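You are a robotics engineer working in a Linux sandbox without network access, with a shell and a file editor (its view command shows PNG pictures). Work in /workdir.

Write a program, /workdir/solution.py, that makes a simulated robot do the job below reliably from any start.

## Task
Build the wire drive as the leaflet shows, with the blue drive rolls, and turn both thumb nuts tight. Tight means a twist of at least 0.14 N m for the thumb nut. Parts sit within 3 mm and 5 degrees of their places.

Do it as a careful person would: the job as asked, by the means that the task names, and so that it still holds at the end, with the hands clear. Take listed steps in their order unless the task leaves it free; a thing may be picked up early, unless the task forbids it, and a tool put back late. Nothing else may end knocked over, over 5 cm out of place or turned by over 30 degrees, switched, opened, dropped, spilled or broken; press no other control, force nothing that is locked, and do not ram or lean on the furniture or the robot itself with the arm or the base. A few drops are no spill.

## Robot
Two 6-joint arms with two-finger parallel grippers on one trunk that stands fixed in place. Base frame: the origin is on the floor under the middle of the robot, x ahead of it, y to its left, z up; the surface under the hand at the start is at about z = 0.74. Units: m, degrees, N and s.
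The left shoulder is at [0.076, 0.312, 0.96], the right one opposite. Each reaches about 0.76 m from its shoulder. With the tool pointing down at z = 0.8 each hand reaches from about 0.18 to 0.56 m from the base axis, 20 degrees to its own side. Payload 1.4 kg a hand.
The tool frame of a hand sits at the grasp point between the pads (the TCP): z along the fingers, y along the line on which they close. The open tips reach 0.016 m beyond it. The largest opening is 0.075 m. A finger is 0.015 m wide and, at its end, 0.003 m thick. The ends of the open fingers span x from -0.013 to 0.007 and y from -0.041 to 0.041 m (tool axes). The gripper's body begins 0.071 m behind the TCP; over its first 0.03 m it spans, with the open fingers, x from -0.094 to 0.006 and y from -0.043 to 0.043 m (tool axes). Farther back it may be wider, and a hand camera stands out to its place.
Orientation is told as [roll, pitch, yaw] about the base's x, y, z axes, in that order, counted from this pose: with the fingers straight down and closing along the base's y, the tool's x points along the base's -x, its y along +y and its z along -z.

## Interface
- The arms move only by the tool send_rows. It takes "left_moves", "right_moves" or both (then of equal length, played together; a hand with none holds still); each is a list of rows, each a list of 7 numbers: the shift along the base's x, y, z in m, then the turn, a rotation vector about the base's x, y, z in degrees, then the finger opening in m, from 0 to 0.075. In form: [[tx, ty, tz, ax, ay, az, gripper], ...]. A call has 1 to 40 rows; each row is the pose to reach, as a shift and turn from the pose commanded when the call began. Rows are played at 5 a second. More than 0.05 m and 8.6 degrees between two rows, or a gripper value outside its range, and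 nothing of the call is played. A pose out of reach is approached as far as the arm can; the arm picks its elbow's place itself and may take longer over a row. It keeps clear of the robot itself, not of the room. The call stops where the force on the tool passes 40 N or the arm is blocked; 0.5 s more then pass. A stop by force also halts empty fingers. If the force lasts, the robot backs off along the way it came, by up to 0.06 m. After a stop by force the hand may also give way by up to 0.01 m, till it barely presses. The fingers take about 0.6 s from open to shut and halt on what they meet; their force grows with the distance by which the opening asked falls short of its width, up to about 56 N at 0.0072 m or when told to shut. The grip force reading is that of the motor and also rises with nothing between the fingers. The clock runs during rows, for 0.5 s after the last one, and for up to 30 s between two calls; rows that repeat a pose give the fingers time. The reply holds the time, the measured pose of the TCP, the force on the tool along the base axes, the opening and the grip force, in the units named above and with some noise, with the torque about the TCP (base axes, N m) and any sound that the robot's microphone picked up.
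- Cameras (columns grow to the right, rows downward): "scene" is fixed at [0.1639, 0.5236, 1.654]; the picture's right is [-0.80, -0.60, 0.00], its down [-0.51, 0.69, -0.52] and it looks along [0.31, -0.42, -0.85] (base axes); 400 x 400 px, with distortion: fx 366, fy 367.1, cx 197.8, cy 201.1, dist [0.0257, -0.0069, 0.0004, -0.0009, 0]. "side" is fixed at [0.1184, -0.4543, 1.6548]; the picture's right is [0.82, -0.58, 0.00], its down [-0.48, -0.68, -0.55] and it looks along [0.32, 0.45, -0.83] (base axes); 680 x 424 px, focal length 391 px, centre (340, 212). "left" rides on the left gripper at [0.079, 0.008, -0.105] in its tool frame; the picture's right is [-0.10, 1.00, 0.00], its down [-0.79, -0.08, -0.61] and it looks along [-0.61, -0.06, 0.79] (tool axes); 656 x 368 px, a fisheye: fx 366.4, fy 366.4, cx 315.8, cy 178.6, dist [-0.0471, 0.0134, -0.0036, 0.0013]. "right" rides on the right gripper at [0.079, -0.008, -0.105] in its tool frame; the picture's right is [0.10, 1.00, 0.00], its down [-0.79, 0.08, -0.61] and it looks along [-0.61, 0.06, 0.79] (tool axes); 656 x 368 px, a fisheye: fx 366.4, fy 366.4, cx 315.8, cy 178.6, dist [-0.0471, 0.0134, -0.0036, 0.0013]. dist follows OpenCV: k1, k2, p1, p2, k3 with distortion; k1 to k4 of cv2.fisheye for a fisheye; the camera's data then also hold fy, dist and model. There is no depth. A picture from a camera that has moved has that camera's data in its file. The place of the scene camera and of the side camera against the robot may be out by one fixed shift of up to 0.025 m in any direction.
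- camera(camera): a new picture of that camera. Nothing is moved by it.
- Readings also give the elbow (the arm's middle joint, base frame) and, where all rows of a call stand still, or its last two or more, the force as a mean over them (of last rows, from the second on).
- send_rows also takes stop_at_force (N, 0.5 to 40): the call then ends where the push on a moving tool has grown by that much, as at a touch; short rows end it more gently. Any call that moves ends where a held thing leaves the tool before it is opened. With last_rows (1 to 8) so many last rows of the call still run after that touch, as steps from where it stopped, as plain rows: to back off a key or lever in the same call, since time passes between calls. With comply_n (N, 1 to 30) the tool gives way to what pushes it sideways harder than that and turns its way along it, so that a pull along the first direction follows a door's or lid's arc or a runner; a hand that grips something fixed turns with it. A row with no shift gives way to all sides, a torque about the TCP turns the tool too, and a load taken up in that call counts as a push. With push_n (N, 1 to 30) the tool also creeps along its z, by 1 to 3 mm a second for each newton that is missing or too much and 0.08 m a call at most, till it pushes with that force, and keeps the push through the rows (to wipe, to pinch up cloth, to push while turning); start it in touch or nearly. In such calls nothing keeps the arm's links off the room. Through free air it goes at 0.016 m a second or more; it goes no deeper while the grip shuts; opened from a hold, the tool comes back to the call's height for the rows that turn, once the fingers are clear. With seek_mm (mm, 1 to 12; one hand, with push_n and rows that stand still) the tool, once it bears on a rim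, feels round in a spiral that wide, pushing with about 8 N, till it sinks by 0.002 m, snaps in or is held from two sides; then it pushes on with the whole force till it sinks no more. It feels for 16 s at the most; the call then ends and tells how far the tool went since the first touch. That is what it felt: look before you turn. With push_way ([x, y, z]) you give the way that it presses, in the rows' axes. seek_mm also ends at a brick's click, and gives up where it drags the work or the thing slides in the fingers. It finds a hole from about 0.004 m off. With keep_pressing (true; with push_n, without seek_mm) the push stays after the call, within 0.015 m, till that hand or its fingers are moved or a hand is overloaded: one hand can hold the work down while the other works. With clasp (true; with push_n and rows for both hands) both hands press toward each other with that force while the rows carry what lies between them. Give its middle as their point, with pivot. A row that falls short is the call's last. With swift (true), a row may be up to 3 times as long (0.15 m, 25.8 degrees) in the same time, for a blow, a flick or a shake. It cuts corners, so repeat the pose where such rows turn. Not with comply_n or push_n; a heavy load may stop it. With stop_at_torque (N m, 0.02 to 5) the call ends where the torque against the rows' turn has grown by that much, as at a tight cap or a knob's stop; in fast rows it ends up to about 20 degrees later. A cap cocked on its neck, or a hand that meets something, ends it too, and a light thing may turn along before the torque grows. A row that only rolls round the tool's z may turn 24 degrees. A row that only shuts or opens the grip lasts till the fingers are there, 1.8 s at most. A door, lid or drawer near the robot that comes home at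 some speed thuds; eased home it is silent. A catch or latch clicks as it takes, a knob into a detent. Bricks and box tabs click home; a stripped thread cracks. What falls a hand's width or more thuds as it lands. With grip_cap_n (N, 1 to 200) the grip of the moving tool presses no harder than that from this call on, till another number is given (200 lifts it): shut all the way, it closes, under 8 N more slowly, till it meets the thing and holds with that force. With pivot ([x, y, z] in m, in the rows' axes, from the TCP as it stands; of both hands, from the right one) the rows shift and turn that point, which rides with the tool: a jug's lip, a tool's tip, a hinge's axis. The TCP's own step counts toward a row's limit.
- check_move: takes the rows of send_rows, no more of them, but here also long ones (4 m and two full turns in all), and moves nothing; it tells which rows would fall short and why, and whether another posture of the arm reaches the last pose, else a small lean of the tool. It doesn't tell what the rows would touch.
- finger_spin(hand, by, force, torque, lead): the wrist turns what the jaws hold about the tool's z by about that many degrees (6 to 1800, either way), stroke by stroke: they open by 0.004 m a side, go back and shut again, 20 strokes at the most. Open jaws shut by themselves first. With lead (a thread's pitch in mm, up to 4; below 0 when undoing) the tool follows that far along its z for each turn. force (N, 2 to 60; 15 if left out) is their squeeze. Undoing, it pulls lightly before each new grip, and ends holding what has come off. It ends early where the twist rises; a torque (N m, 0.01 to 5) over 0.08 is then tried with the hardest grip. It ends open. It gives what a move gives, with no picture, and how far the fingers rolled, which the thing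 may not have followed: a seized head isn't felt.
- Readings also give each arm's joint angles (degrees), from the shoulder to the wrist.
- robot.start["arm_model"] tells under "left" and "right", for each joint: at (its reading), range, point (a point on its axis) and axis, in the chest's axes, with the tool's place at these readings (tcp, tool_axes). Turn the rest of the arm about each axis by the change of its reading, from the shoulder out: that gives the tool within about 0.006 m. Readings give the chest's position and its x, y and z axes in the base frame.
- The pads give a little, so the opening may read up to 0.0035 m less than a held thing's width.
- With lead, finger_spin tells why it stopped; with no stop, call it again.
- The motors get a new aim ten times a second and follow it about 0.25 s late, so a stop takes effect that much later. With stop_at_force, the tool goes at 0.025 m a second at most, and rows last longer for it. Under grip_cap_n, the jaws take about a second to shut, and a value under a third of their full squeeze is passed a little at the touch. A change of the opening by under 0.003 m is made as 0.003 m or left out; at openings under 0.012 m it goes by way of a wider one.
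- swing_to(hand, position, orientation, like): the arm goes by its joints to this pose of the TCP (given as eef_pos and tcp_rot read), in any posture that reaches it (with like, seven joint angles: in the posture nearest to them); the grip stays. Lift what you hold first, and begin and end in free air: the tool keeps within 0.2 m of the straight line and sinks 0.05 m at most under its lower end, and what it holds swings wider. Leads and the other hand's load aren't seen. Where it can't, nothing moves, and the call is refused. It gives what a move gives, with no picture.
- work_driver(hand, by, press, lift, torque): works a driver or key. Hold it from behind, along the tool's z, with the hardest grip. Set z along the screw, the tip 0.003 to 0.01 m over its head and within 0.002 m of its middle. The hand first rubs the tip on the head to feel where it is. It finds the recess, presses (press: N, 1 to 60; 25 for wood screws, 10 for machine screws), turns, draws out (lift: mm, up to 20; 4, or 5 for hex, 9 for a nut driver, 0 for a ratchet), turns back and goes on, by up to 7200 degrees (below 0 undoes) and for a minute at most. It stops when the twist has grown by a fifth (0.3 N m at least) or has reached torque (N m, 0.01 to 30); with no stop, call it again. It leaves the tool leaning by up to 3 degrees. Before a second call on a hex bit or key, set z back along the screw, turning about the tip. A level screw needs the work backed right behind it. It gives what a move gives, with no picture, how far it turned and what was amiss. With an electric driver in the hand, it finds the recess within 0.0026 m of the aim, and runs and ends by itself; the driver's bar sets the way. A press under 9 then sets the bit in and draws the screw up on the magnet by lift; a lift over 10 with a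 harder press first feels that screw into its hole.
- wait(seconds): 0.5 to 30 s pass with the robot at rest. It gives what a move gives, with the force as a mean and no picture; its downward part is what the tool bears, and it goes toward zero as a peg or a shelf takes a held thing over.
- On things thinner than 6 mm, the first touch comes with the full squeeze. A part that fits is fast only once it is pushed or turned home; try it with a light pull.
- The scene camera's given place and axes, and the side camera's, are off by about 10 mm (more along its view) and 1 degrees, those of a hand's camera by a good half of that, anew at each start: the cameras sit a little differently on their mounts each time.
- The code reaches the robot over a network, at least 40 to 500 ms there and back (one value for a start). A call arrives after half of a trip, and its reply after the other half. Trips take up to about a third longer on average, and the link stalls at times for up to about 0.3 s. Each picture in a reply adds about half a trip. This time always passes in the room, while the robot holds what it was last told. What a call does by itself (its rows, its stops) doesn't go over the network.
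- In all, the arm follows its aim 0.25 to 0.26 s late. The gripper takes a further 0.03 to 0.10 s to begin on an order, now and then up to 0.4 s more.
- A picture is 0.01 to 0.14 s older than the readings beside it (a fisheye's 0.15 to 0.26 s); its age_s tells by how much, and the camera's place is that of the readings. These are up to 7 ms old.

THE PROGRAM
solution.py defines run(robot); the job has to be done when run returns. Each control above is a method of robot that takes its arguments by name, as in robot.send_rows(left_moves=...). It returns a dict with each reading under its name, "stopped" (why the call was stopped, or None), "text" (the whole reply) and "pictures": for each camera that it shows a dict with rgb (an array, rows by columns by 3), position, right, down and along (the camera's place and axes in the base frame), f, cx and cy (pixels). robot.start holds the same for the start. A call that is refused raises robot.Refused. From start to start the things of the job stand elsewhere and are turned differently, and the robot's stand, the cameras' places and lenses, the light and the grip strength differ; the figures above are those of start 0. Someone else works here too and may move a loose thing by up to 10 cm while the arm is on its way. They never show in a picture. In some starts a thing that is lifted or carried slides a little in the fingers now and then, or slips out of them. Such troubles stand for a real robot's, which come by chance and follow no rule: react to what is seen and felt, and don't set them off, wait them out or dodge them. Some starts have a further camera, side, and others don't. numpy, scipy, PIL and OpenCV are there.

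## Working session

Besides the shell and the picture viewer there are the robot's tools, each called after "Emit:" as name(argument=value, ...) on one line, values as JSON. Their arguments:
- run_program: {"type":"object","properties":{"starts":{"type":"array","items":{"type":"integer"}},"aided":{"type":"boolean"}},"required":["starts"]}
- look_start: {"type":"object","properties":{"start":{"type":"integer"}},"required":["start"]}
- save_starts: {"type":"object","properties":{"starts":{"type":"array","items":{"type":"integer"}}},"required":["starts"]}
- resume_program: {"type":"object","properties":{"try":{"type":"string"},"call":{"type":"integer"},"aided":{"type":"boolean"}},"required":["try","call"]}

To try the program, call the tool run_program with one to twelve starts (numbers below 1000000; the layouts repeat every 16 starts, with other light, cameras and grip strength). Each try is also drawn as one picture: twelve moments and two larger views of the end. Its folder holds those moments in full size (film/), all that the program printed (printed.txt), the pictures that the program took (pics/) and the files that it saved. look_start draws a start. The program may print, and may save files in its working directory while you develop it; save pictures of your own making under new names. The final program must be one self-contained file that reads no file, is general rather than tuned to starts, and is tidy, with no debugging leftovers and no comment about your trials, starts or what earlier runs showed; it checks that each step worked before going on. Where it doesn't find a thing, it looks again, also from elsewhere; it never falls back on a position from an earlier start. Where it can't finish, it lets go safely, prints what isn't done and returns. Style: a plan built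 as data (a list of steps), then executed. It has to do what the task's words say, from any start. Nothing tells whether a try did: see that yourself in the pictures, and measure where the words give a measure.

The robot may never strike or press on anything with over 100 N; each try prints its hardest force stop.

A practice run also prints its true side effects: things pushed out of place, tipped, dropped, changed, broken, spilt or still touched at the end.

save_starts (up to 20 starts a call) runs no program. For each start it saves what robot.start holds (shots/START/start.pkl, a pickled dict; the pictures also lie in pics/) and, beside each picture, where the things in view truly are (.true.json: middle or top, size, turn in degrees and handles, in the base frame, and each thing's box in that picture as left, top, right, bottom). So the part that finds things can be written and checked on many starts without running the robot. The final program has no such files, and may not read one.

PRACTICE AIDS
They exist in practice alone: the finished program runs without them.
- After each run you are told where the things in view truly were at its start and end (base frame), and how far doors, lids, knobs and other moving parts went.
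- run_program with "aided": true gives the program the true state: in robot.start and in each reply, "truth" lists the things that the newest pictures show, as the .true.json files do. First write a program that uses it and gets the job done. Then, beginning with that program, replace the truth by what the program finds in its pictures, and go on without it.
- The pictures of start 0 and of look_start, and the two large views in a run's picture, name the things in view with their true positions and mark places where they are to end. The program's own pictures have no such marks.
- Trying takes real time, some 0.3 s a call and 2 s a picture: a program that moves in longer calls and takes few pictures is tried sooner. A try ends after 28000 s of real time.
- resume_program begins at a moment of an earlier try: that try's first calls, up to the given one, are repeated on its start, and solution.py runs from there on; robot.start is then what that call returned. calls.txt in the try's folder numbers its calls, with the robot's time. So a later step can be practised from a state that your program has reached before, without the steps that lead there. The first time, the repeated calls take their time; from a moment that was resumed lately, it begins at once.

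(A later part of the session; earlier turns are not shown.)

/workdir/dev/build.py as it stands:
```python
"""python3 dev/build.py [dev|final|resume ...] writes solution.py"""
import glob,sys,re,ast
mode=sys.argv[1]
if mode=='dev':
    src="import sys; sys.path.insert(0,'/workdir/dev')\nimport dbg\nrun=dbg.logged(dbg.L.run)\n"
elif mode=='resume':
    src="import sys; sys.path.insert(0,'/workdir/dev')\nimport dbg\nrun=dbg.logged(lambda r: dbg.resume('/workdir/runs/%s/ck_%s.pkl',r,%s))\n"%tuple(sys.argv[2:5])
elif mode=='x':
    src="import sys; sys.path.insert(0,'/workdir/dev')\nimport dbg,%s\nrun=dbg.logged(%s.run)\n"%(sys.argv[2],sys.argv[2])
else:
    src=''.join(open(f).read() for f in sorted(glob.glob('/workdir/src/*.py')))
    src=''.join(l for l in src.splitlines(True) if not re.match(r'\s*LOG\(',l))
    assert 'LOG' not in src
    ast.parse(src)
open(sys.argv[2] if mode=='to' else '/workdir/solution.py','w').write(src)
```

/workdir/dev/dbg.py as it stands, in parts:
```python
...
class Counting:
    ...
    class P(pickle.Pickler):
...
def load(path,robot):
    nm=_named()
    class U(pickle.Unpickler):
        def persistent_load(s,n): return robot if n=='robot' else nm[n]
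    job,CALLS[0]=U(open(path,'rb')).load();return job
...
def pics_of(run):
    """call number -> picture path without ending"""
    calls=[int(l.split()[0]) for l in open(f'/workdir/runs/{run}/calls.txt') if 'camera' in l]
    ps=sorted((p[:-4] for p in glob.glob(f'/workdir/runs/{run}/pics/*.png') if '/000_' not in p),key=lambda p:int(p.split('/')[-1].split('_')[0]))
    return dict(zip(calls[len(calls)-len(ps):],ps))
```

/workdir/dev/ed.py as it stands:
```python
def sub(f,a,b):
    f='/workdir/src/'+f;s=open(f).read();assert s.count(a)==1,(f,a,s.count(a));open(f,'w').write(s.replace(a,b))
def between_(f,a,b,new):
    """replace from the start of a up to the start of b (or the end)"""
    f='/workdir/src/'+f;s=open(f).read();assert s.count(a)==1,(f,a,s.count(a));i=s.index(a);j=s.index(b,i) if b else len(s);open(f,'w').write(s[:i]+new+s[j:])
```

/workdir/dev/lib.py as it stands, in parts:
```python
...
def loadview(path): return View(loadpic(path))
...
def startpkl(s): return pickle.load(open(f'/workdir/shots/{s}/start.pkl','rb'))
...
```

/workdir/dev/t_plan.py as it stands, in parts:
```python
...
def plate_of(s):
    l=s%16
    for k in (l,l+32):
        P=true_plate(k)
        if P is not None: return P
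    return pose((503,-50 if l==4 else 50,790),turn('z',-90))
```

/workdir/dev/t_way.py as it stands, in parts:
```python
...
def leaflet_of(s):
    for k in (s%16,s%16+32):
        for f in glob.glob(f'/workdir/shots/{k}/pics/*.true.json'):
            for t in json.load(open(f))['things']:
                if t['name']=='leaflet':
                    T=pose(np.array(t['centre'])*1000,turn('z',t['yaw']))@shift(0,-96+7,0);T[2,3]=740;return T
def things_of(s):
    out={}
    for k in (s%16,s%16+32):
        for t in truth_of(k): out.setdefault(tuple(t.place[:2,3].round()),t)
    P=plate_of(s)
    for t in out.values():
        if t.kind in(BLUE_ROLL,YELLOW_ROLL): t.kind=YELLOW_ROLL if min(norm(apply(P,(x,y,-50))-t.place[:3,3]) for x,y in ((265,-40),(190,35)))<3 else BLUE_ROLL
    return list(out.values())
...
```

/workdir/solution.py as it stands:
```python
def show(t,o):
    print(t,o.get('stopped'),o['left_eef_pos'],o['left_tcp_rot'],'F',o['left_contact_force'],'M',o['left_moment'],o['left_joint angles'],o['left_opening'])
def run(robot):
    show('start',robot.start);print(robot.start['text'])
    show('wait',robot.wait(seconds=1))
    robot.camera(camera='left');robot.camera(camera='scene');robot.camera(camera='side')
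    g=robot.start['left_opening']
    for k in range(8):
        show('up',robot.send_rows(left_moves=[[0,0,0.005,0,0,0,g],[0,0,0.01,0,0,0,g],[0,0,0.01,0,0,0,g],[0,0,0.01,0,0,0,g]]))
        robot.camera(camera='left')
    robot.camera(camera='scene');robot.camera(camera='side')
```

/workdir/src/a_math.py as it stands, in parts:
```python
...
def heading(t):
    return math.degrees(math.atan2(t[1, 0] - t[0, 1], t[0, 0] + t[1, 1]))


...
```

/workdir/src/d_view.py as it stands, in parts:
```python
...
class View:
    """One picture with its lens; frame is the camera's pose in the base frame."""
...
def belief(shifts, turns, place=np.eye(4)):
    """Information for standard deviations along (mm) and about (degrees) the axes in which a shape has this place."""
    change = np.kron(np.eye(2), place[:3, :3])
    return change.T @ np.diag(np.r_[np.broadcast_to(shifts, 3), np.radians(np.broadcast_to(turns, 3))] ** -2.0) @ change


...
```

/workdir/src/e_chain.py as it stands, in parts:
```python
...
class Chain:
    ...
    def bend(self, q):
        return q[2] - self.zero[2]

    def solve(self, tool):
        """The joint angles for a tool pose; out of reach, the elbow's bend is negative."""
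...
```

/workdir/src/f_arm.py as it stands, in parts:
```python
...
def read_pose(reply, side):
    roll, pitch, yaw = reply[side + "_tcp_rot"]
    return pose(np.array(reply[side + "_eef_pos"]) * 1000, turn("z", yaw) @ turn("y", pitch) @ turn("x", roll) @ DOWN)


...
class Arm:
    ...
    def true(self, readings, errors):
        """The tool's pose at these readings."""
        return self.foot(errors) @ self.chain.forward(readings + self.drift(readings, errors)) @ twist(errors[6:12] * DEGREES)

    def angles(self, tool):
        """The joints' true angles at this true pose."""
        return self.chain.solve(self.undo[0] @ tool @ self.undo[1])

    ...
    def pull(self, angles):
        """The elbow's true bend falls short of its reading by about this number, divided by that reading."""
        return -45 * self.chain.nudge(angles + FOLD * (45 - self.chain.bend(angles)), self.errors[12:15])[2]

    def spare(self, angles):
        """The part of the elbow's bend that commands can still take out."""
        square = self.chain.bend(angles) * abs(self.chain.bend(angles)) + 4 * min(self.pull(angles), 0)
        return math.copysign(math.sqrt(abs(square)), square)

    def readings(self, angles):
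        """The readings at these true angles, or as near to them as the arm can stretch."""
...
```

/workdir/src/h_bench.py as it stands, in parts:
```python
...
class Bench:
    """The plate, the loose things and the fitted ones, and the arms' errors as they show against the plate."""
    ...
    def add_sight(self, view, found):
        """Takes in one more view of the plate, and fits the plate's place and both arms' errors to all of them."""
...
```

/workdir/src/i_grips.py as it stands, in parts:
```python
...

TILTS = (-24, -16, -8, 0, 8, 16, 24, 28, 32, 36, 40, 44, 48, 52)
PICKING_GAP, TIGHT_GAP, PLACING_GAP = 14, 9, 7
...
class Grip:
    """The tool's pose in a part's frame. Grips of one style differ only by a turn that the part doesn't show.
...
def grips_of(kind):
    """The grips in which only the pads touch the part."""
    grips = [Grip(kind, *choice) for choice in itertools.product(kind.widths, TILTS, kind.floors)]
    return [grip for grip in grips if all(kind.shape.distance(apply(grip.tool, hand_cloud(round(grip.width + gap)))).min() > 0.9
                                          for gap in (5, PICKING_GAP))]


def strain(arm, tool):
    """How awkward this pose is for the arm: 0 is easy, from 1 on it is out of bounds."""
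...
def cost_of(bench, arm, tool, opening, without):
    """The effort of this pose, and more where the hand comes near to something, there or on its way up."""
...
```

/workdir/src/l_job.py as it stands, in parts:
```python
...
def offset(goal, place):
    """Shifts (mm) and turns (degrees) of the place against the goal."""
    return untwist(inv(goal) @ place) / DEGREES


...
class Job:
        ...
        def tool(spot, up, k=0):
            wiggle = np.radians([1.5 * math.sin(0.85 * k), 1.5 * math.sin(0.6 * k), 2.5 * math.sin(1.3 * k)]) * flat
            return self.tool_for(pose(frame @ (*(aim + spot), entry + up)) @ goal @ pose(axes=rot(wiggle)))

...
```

```bash
cd /workdir; for r in 046_start125 045_start109; do echo $r; awk '/DONE 12/{f=1} f' runs/$r/out.txt | grep -E "WAY|spot|settled|at grasp|closed|!!|^fit" | head -50; done; cat dev/t_data.py; cd dev; python3 -c "
from t_way import *
print([(t.place[:3,3],heading(t.place)) for t in things_of(13) if t.kind is TENSIONER])"
```

```text
046_start125
[491 1111s] WAY left tensioner [556. -67.] right 4.21 tilt 32 closing 135 11.0 RELAY [409. -72.] lean 0>0
[496 1134s] spot tensioner 30 0.47 [ 0.69 -3.32  1.68 -0.14  0.27 -0.  ]
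[497 1138s] settled right [ 0.23  0.59 -0.68  0.41  0.37 -0.12] [ 0.13 -0.32  0.2   0.16  0.41  0.34] 72.70
[498 1138s] spot tensioner 16 0.50 [ 1.47  0.9  -0.83 -0.46  0.05 -0.04]
[498 1138s] at grasp [-1.43  0.96 -3.23]
[499 1142s] settled right [ 0.17  0.47 -0.56  0.34  0.05 -0.22] [ 0.21 -0.11 -0.03  0.3   0.54  0.3 ] 72.32
[500 1142s] spot tensioner 16 0.51 [-0.06  0.28 -0.1  -0.55  0.05 -0.19]
[500 1142s] at grasp [ 0.26 -0.44 -1.05]
[501 1144s] closed 15.50 16.20
[506 1156s] settled right [-0.03  0.5  -0.65  0.89 -0.6   0.1 ] [ 0.27  0.05 -0.23  0.42  0.56  0.22] 118.89
[510 1164s] WAY left tensioner [406. -75.] left 4.01 tilt 24 closing 90 15.7 
[515 1182s] spot tensioner 30 0.52 [-0.12  0.81  1.23  0.28 -0.01 -0.11]
[516 1186s] settled left [-0.11  0.37 -0.3   0.17 -0.13  0.07] [-0.03 -0.32  0.34 -0.47 -0.02 -0.53] 82.32
[517 1186s] spot tensioner 16 0.50 [-0.82  0.21  0.2   0.05 -0.05  0.15]
[517 1186s] at grasp [-0.4  -1.35 -1.65]
[518 1188s] closed 15.80 16.20
   !! 519 send_rows stopped in row 6 (left hand): the held thing left the tool; the commanded pose is now the measured one []
fit left tensioner: the left arm stopped short: stopped in row 6 (left hand): the held thing left the tool; the commanded pose is now the measured one
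[532 1212s] WAY left tensioner [401. -70.] left 4.01 tilt 24 closing 90 15.7 
[537 1231s] spot tensioner 30 0.52 [ 0.42 -0.25  0.83  0.19 -0.04 -0.22]
[538 1235s] settled left [ 0.04  0.44 -0.37  0.43 -0.05  0.43] [-0.07 -0.19  0.24 -0.41 -0.06 -0.51] 85.27
[539 1235s] spot tensioner 16 0.51 [-1.29  0.31 -0.26  0.03 -0.01  0.24]
[539 1235s] at grasp [-1.63 -0.7  -2.13]
[540 1239s] settled left [-0.01  0.17 -0.56  0.49 -0.08  0.38] [-0.06 -0.04  0.11 -0.25 -0.08 -0.36] 85.66
[541 1239s] spot tensioner 16 0.48 [-0.11  0.11  0.03 -0.01 -0.04  0.01]
[541 1239s] at grasp [2.17 0.26 1.21]
[542 1242s] settled left [ 0.08  0.16 -0.08  0.09  0.28  0.3 ] [-0.06  0.02 -0.09 -0.08 -0.11 -0.22] 84.74
[543 1242s] spot tensioner 16 0.50 [-0.5   0.03  0.04  0.05 -0.02 -0.05]
[543 1242s] at grasp [-1.26 -0.77 -0.92]
[544 1243s] closed 15.80 16.20
[549 1255s] settled left [ 0.01  0.12  0.13 -0.03 -0.04  0.17] [-0.03  0.07 -0.12 -0.05 -0.01 -0.12] 79.42
[551 1259s] settled left [ 0.08 -0.14 -0.08  0.24 -0.03 -0.06] [-0.03  0.11 -0.07 -0.06 -0.02 -0.05] 80.89
[564 1289s] WAY right tensioner [ 736. -213.] right 4.68 tilt 52 closing 105 11.0 RELAY [330. -24.] lean 0>0
[568 1299s] spot tensioner 30 0.56 [ 2.06 -0.22  0.58 -0.14  0.08 -1.24]
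[569 1304s] settled right [-0.11  1.04 -2.67  2.28 -0.34 -0.67] [ 0.26  0.23 -0.46  0.78  0.35  0.25] 44.00
[570 1304s] spot tensioner 16 0.51 [-1.49 -0.82 -1.09 -0.17  0.04 -0.27]
[570 1304s] at grasp [-0.34 -0.92 -0.94]
[571 1305s] closed 15.50 16.20
[576 1320s] settled right [ 0.27 -0.54 -0.34  1.7   0.19 -0.54] [ 0.26  0.23 -0.46  0.78  0.35  0.25] 149.58
[580 1328s] WAY right tensioner [326. -28.] right 2.88 tilt 28 closing 90 15.7 
[584 1337s] spot tensioner 30 0.55 [-0.18  1.99  0.47 -0.07 -0.04 -0.22]
[585 1342s] settled right [-0.06  0.66 -0.72  0.08 -0.48 -0.02] [ 0.36  0.04 -0.58  1.63  0.42  0.06] 125.85
[586 1342s] spot tensioner 16 0.56 [ 0.21  0.23 -0.64 -0.34 -0.06 -0.15]
[586 1342s] at grasp [ 1.53 -1.18 -3.16]
[587 1345s] settled right [-0.07  0.25 -0.57  0.14 -0.47 -0.39] [ 0.34  0.27 -0.83  1.65  0.25  0.05] 125.33
[588 1345s] spot tensioner 16 0.59 [ 0.8   0.09 -0.14 -0.44  0.01  0.06]
[588 1345s] at grasp [1.76 0.48 0.25]
[589 1347s] closed 15.80 16.20
[594 1359s] settled right [-0.4   0.8  -1.8   0.79 -0.63 -0.17] [ 0.31  0.36 -1.04  1.7   0.08 -0.08] 57.54
[596 1363s] settled right [-0.15  0.18 -0.23  0.01 -0.46 -0.05] [ 0.17  0.66 -1.94  2.   -0.14 -0.14] 58.19
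045_start109
[569 1284s] WAY left tensioner [556. -66.] right 4.09 tilt 32 closing 135 11.0 RELAY [409. -72.] lean 0>0
[574 1308s] spot tensioner 30 0.45 [ 0.03 -3.17  0.7   0.14  0.13 -0.29]
[575 1313s] settled right [ 0.28  1.46 -2.4   2.24  0.31 -0.26] [-0.   -0.07 -0.13  0.16 -0.18 -0.01] 74.29
[576 1313s] spot tensioner 16 0.48 [ 1.78  0.26 -0.29 -0.52  0.07  0.01]
[576 1313s] at grasp [-2.11  0.25 -3.8 ]
[577 1316s] settled right [ 0.26  1.57 -2.53  2.1   0.17 -0.34] [-0.   -0.07 -0.13  0.16 -0.18 -0.01] 74.43
[578 1316s] spot tensioner 16 0.53 [ 0.34 -0.03  0.16 -0.45  0.02 -0.03]
[578 1316s] at grasp [-0.02 -0.02 -2.37]
[579 1320s] settled right [ 0.38  1.36 -2.28  1.99  0.33 -0.37] [-0.   -0.07 -0.13  0.16 -0.18 -0.01] 74.01
[580 1320s] spot tensioner 16 0.54 [-0.26 -0.03 -0.02 -0.6   0.05  0.15]
[580 1320s] at grasp [ 0.28 -1.36 -1.95]
[581 1324s] settled right [ 0.27  1.35 -2.34  2.2   0.23 -0.29] [-0.   -0.07 -0.13  0.16 -0.18 -0.01] 74.08
[582 1324s] spot tensioner 16 0.52 [ 0.14  0.04  0.12 -0.47 -0.   -0.1 ]
[582 1324s] at grasp [-0.61 -0.27 -1.41]
[583 1325s] closed 15.50 16.20
   !! 584 send_rows stopped in row 9 (right hand): the held thing left the tool; the commanded pose is now the measured one []
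fit left tensioner: the right arm stopped short: stopped in row 9 (right hand): the held thing left the tool; the commanded pose is now the measured one
[596 1352s] WAY left tensioner [ 738. -212.] right 6.06 tilt 52 closing 105 11.0 RELAY [364. -86.] lean 0>0
[600 1369s] spot tensioner 30 0.54 [ 1.94 -1.76  0.55 -0.37 -0.24 -3.17]
[601 1374s] settled right [-0.01  0.31 -0.12 -0.1   0.22  0.19] [-0.   -0.07 -0.13  0.16 -0.18 -0.01] 41.68
[602 1374s] spot tensioner 16 0.50 [-1.76 -0.35 -0.69 -0.17  0.02  0.27]
[602 1374s] at grasp [-2.64 -1.22 -1.95]
[603 1377s] settled right [ 0.02  0.06 -0.15 -0.01  0.25  0.02] [-0.    0.04 -0.18  0.13 -0.1   0.06] 41.60
[604 1377s] spot tensioner 16 0.52 [ 0.17 -0.55 -0.25 -0.32  0.06  0.09]
[604 1377s] at grasp [0.86 0.16 0.75]
[605 1378s] closed 15.70 16.20
[610 1392s] settled right [-0.01  0.03  0.16  0.11  0.03 -0.1 ] [ 0.    0.06 -0.23  0.13 -0.02  0.07] 146.83
[614 1400s] WAY left tensioner [359. -88.] left 4.07 tilt 24 closing 90 15.7 
[619 1422s] spot tensioner 30 0.56 [-0.52  2.49  1.86  0.16 -0.06 -0.16]
[620 1426s] settled left [-0.25  0.25 -0.39 -0.14 -0.63 -0.45] [ 0.02 -0.12 -0.31  0.48  0.07  0.11] 81.51
[621 1426s] spot tensioner 16 0.48 [-0.4   0.63  0.3   0.05 -0.02  0.26]
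[621 1426s] at grasp [ 2.01  0.77 -0.94]
[622 1430s] settled left [-0.18  0.14  0.22 -0.34 -0.48 -0.33] [-0.06 -0.03 -0.45  0.43 -0.11 -0.05] 80.41
[623 1430s] spot tensioner 16 0.50 [-0.03  0.32  0.31 -0.08  0.04  0.01]
[623 1430s] at grasp [-1.25 -1.26 -1.19]
[624 1432s] closed 16.00 16.20
[629 1444s] settled left [-0.02  0.46 -0.4   0.57 -0.13  0.04] [-0.13  0.02 -0.37  0.31 -0.27 -0.17] 79.92
[631 1448s] settled left [-0.04  0.15 -0.41  0.56 -0.34 -0.09] [-0.13  0.18 -0.51  0.48 -0.32 -0.15] 81.33
[639 1467s] WAY right tensioner [522. -55.] right 10.47 tilt -54 closing 180 11.100000000000001 RELAY [ 365. -169.] lean 90>15
[644 1486s] spot tensioner 30 0.42 [-1.83 -1.58 -1.25  0.16 -0.41 -1.48]
[645 1491s] settled right [ 0.02  0.03  0.06 -0.08 -0.14 -0.15] [-0.    0.07 -0.18  0.16 -0.01  0.03] 74.44
[646 1491s] spot tensioner 16 0.38 [ 0.96  0.7   0.92 -0.38  1.92 -0.63]
[646 1491s] at grasp [-2.2   0.71 -1.32]
[647 1495s] settled right [-0.12 -0.01 -0.04  0.03 -0.13  0.1 ] [ 0.01  0.08 -0.15  0.14 -0.06 -0.02] 73.73
[648 1495s] spot tensioner 16 0.34 [-0.06 -0.42 -0.06 -0.15  0.43  0.35]
[648 1495s] at grasp [-0.54  0.06  0.77]
[649 1496s] closed 15.80 16.20
   !! 650 send_rows stopped in row 18 (right hand): the held thing left the tool; the commanded pose is now the measured one ['heard: thud']
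fit right tensioner: the right arm stopped short: stopped in row 18 (right hand): the held thing left the tool; the commanded pose is now the measured one
[668 1536s] WAY right tensioner [418. -87.] right 10.14 tilt -54 closing 180 11.100000000000001 RELAY [ 326. -204.] lean 90>15
"""Collects (angles, tool pose against the plate, weight) from the pictures of finished runs."""
from dbg import *
import re
L.LOG=lambda *a:None
def collect(run):
    r='/workdir/runs/'+run;P=pics_of(run);start=int(run.split('start')[1])
    cks=sorted(glob.glob(r+'/ck_[0-9]*.pkl'),key=lambda p:int(p.split('_')[-1][:-4]))
    if cks: J=load(cks[-1],None);B=J.bench
    else: return
    d=startpkl(start);GIVEN={n:inv(read_pose(d,n))@View(d['pictures'][n]).given for n in ('left','right')}
    done={}
    for l in open(r+'/out.txt'):
        m=re.match(r'\[(\d+) \S+ DONE \d+ (fit|start) (.*) real',l)
        if m: done[m.group(3)]=int(m.group(1))
    GM={}
    for a in B.arms:
        d=json.load(open(r+'/pics/000_%s.json'%a.side));GM[a.side]=None
    out=[]
    for k,p in P.items():
        arm=B.arms['right' in p.split('/')[-1]];v=loadview(p)
        v.arm,v.angles,v.hand=arm,arm.chain.solve(v.given@inv(GIVEN[arm.side])),hand_shape(75 if k<85 else 30)
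        arm.placed(v)
        others=[(t.kind.shape,B.plate@t.place) for n,t in B.fitted.items() if done.get(n,1e9)<k+12]
        pts,px,_,sc=outline(v,PLATE,B.plate,others)
        if np.minimum(sc*PLATE.step,5).sum()<600: continue
        f=fit([v],PLATE,B.plate,belief(6,1.5),others,sigmas=(6,4,3,2,1.4,1,0.8,0.8))
        if f.score<0.45: f=max(f,plate_in(v,B.plate,others),key=lambda f:f.gain)
        if f.score>0.42 and f.length>600:
            out.append((k,arm.side,v.angles,inv(f.place)@v.tool,inv(inv(f.information+belief(50,20))*2+inv(belief(0.3,0.1))),f.score))
    pickle.dump((start,{a.side:(a.chain,a.errors) for a in B.arms},out),open('/workdir/v/data_%s.pkl'%run,'wb'))
    print(run,len(P),len(out),flush=True)
if __name__=='__main__':
    for run in sys.argv[1:]: collect(run)
[(array([544.16, -69.57, 740.  ]), -81.0), (array([ 725.16, -212.43,  740.  ]), -99.0)]
```

```bash
cd /workdir/dev; cat > t_far.py <<'E'
from dbg import *
L.LOG=lambda *a:None
class O: pass
def fitted(run):
    s,arms,out=pickle.load(open('/workdir/v/data_%s.pkl'%run,'rb'));d=startpkl(s)
    B=Bench([Arm(None,n,d) for n in ('left','right')]);A={a.side:a for a in B.arms}
    first=out[0][1];cal=[o for o in out if o[1]==first][:6]+[o for o in out if o[1]!=first and (s==108 or o[0]>30)][:5]
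    for k,side,ang,sn,w,sc in cal:
        v=O();v.arm=A[side];v.angles=v.readings=ang;v.tool=v.arm.true(ang,v.arm.errors);fd=O();fd.place=v.tool@inv(sn);fd.information=2*inv(inv(w)-inv(belief(0.3,0.1)))
        B.add_sight(v,fd)
    return s,d,B,A
if __name__=='__main__':
  for run,call in (('046_start125',570),('045_start109',604)):
    s,d,B,A=fitted(run);arm=A['right'];P=pics_of(run)
    G=inv(read_pose(d,'right'))@View(d['pictures']['right']).given
    v=loadview(P[call]);rd=arm.chain.solve(v.given@inv(G));tool=arm.true(rd,arm.errors);q=arm.angles(tool)
    print('zero',arm.chain.zero,'errors',arm.errors);print('read',rd,'true',q,'bend',arm.chain.bend(rd),arm.chain.bend(q),'spare',arm.spare(q),'pull',arm.pull(q),'strain',strain(arm,tool))
    th=[t for t in things_of(13) if t.kind is TENSIONER][1];M=B.plate@inv(plate_of(13))
    print('miss',offset(M@th.place@Grip(TENSIONER,105,52,11).tool,tool),'inverse',arm.readings(q))
    th.place=M@th.place;B.loose=[th];B.leaflet=M@leaflet_of(13)
    for g in grips_of(TENSIONER):
        if g.tilt>=48 and g.closing in (90,105,120): t=th.place@g.tool;print(g.tilt,g.closing,g.floor,'%.1f %.2f'%(arm.spare(arm.angles(t)),strain(arm,t)),cost_of(B,arm,t,30,th))
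E
python3 t_far.py
```

```text
zero [  0.     0.01  13.75 -13.77  89.99   0.  ] errors [ -0.34   0.17   0.02  -4.56  -0.49  -4.18  -1.47  -0.02  -4.32   0.01   0.51  -0.01 -19.2   -0.37  -6.38  -0.25  -0.76]
read [ 7.46 76.73 44.39  9.58 92.09  6.46] true [ 7.33 71.02 59.95 -3.41 91.75  2.43] bend 30.635077932814497 46.1942263212607 spare 14.827833610610993 pull -478.51047395897245 strain 0.7988402662245419
miss [ 2.56 -2.71 -2.89  0.69 -0.69  1.19] inverse [ 7.46 76.72 44.39  9.59 92.09  6.47]Traceback (most recent call last):
  File "/workdir/dev/t_far.py", line 20, in <module>
    th.place=M@th.place;B.loose=[th];B.leaflet=M@leaflet_of(13)
                                               ~^~~~~~~~~~~~~~~
ValueError: matmul: Input operand 1 does not have enough dimensions (has 0, gufunc core with signature (n?,k),(k,m?)->(n?,m?) requires 1)
```

```bash
cd /workdir/dev; python3 - <<'E'
from ed import *
sub('i_grips.py','44, 48, 52)','44, 48, 52, 56)')
E
sed -i 's/;B.leaflet=M@leaflet_of(13)//' t_far.py; python3 t_far.py; ls ../runs/046_start125/ ../runs/046_start125/film | grep -v "^s[0-9]" | head -60
```

```text
zero [  0.     0.01  13.75 -13.77  89.99   0.  ] errors [ -0.34   0.17   0.02  -4.56  -0.49  -4.18  -1.47  -0.02  -4.32   0.01   0.51  -0.01 -19.2   -0.37  -6.38  -0.25  -0.76]
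read [ 7.46 76.73 44.39  9.58 92.09  6.46] true [ 7.33 71.02 59.95 -3.41 91.75  2.43] bend 30.635077932814497 46.1942263212607 spare 14.827833610610993 pull -478.51047395897245 strain 0.7988402662245419
miss [ 2.56 -2.71 -2.89  0.69 -0.69  1.19] inverse [ 7.46 76.72 44.39  9.59 92.09  6.47]
48 90 11.0 -33.0 2.79 inf
48 90 15.7 -33.1 2.80 inf
52 90 11.0 -20.6 2.28 inf
52 90 15.7 -20.6 2.27 inf
56 90 11.0 13.9 0.84 3.1684003788554147
56 90 15.7 14.1 0.83 2.2387209244888675
48 105 11.0 -28.0 2.58 inf
48 105 15.7 -28.0 2.58 inf
52 105 11.0 -9.5 1.81 inf
52 105 15.7 -9.4 1.81 inf
56 105 11.0 23.4 0.44 1.5909721718098293
56 105 15.7 23.6 0.43 0.6971107635429846
48 120 11.0 -31.8 2.74 inf
48 120 15.7 -31.8 2.74 inf
52 120 11.0 -18.3 2.18 inf
52 120 15.7 -18.3 2.18 inf
56 120 11.0 16.9 0.71 2.5604497534468065
56 120 15.7 17.1 0.70 1.6459831106813194
zero [ -0.    -0.01  13.78 -13.77  90.    -0.01] errors [ -0.03   0.17   0.1   -4.73  -0.51  -4.13  -1.69  -1.89  -3.99   0.1    0.47   0.02 -19.99  -1.2   -6.26  -0.18  -0.75]
read [ 7.45 78.16 41.57 11.7  91.56  5.53] true [ 7.56 71.35 59.43 -2.59 91.15  1.49] bend 27.791743227292287 45.64932297510053 spare 8.883095710086945 pull -501.237824672619 strain 1.0465376787463774
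miss [ 4.46 -1.72 -1.85  0.22 -0.08  0.38] inverse [ 7.45 77.89 42.09 11.45 91.56  5.53]
48 90 11.0 -34.3 2.85 inf
48 90 15.7 -34.3 2.85 inf
52 90 11.0 -22.5 2.36 inf
52 90 15.7 -22.5 2.35 inf
56 90 11.0 10.4 0.98 3.9497567707264674
56 90 15.7 10.8 0.97 2.9873642904891495
48 105 11.0 -29.0 2.63 inf
48 105 15.7 -29.1 2.63 inf
52 105 11.0 -12.3 1.93 inf
52 105 15.7 -12.2 1.93 inf
56 105 11.0 22.1 0.50 1.7437923077287922
56 105 15.7 22.3 0.49 0.8454986873314617
48 120 11.0 -32.4 2.77 inf
48 120 15.7 -32.5 2.77 inf
52 120 11.0 -19.4 2.22 inf
52 120 15.7 -19.3 2.22 inf
56 120 11.0 15.7 0.76 2.7731256951299796
56 120 15.7 16.0 0.75 1.8513427240642613
../runs/046_start125/:
calls.txt
ck_0.pkl
ck_1.pkl
ck_10.pkl
ck_11.pkl
ck_12.pkl
ck_13.pkl
ck_14.pkl
ck_15.pkl
ck_16.pkl
ck_17.pkl
ck_18.pkl
ck_2.pkl
ck_3.pkl
ck_4.pkl
ck_5.pkl
ck_6.pkl
ck_7.pkl
ck_8.pkl
ck_9.pkl
film
film.png
out.txt
pics
printed.txt
solution.py

../runs/046_start125/film:
00_0s.png
01_39s.png
02_81s.png
03_147s.png
04_231s.png
05_337s.png
06_473s.png
07_654s.png
08_853s.png
09_1057s.png
10_1249s.png
11_1429s.png
```

```bash
cd /workdir; cp -r src bak/src_5; python3 dev/build.py x faults; cat solution.py; python3 dev/build.py to v/final.py; python3 -c "
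import ast,builtins,sys
src=open('/workdir/v/final.py').read();t=ast.parse(src);g={};exec(src,g)
import symtable
def walk(s):
    for x in s.get_symbols():
        if x.is_global() and x.is_referenced() and x.get_name() not in g and not hasattr(builtins,x.get_name()): print('undefined',s.get_name(),x.get_name())
    for c in s.get_children(): walk(c)
walk(symtable.symtable(src,'f','exec'))"; grep -n "\.angles\b[^(]" src/*.py; df -h /workdir | tail -1
```

```text
import sys; sys.path.insert(0,'/workdir/dev')
import dbg,faults
run=dbg.logged(faults.run)
undefined top out
undefined top a
/dev/vda        252G  4.8G   77G   6% /
```

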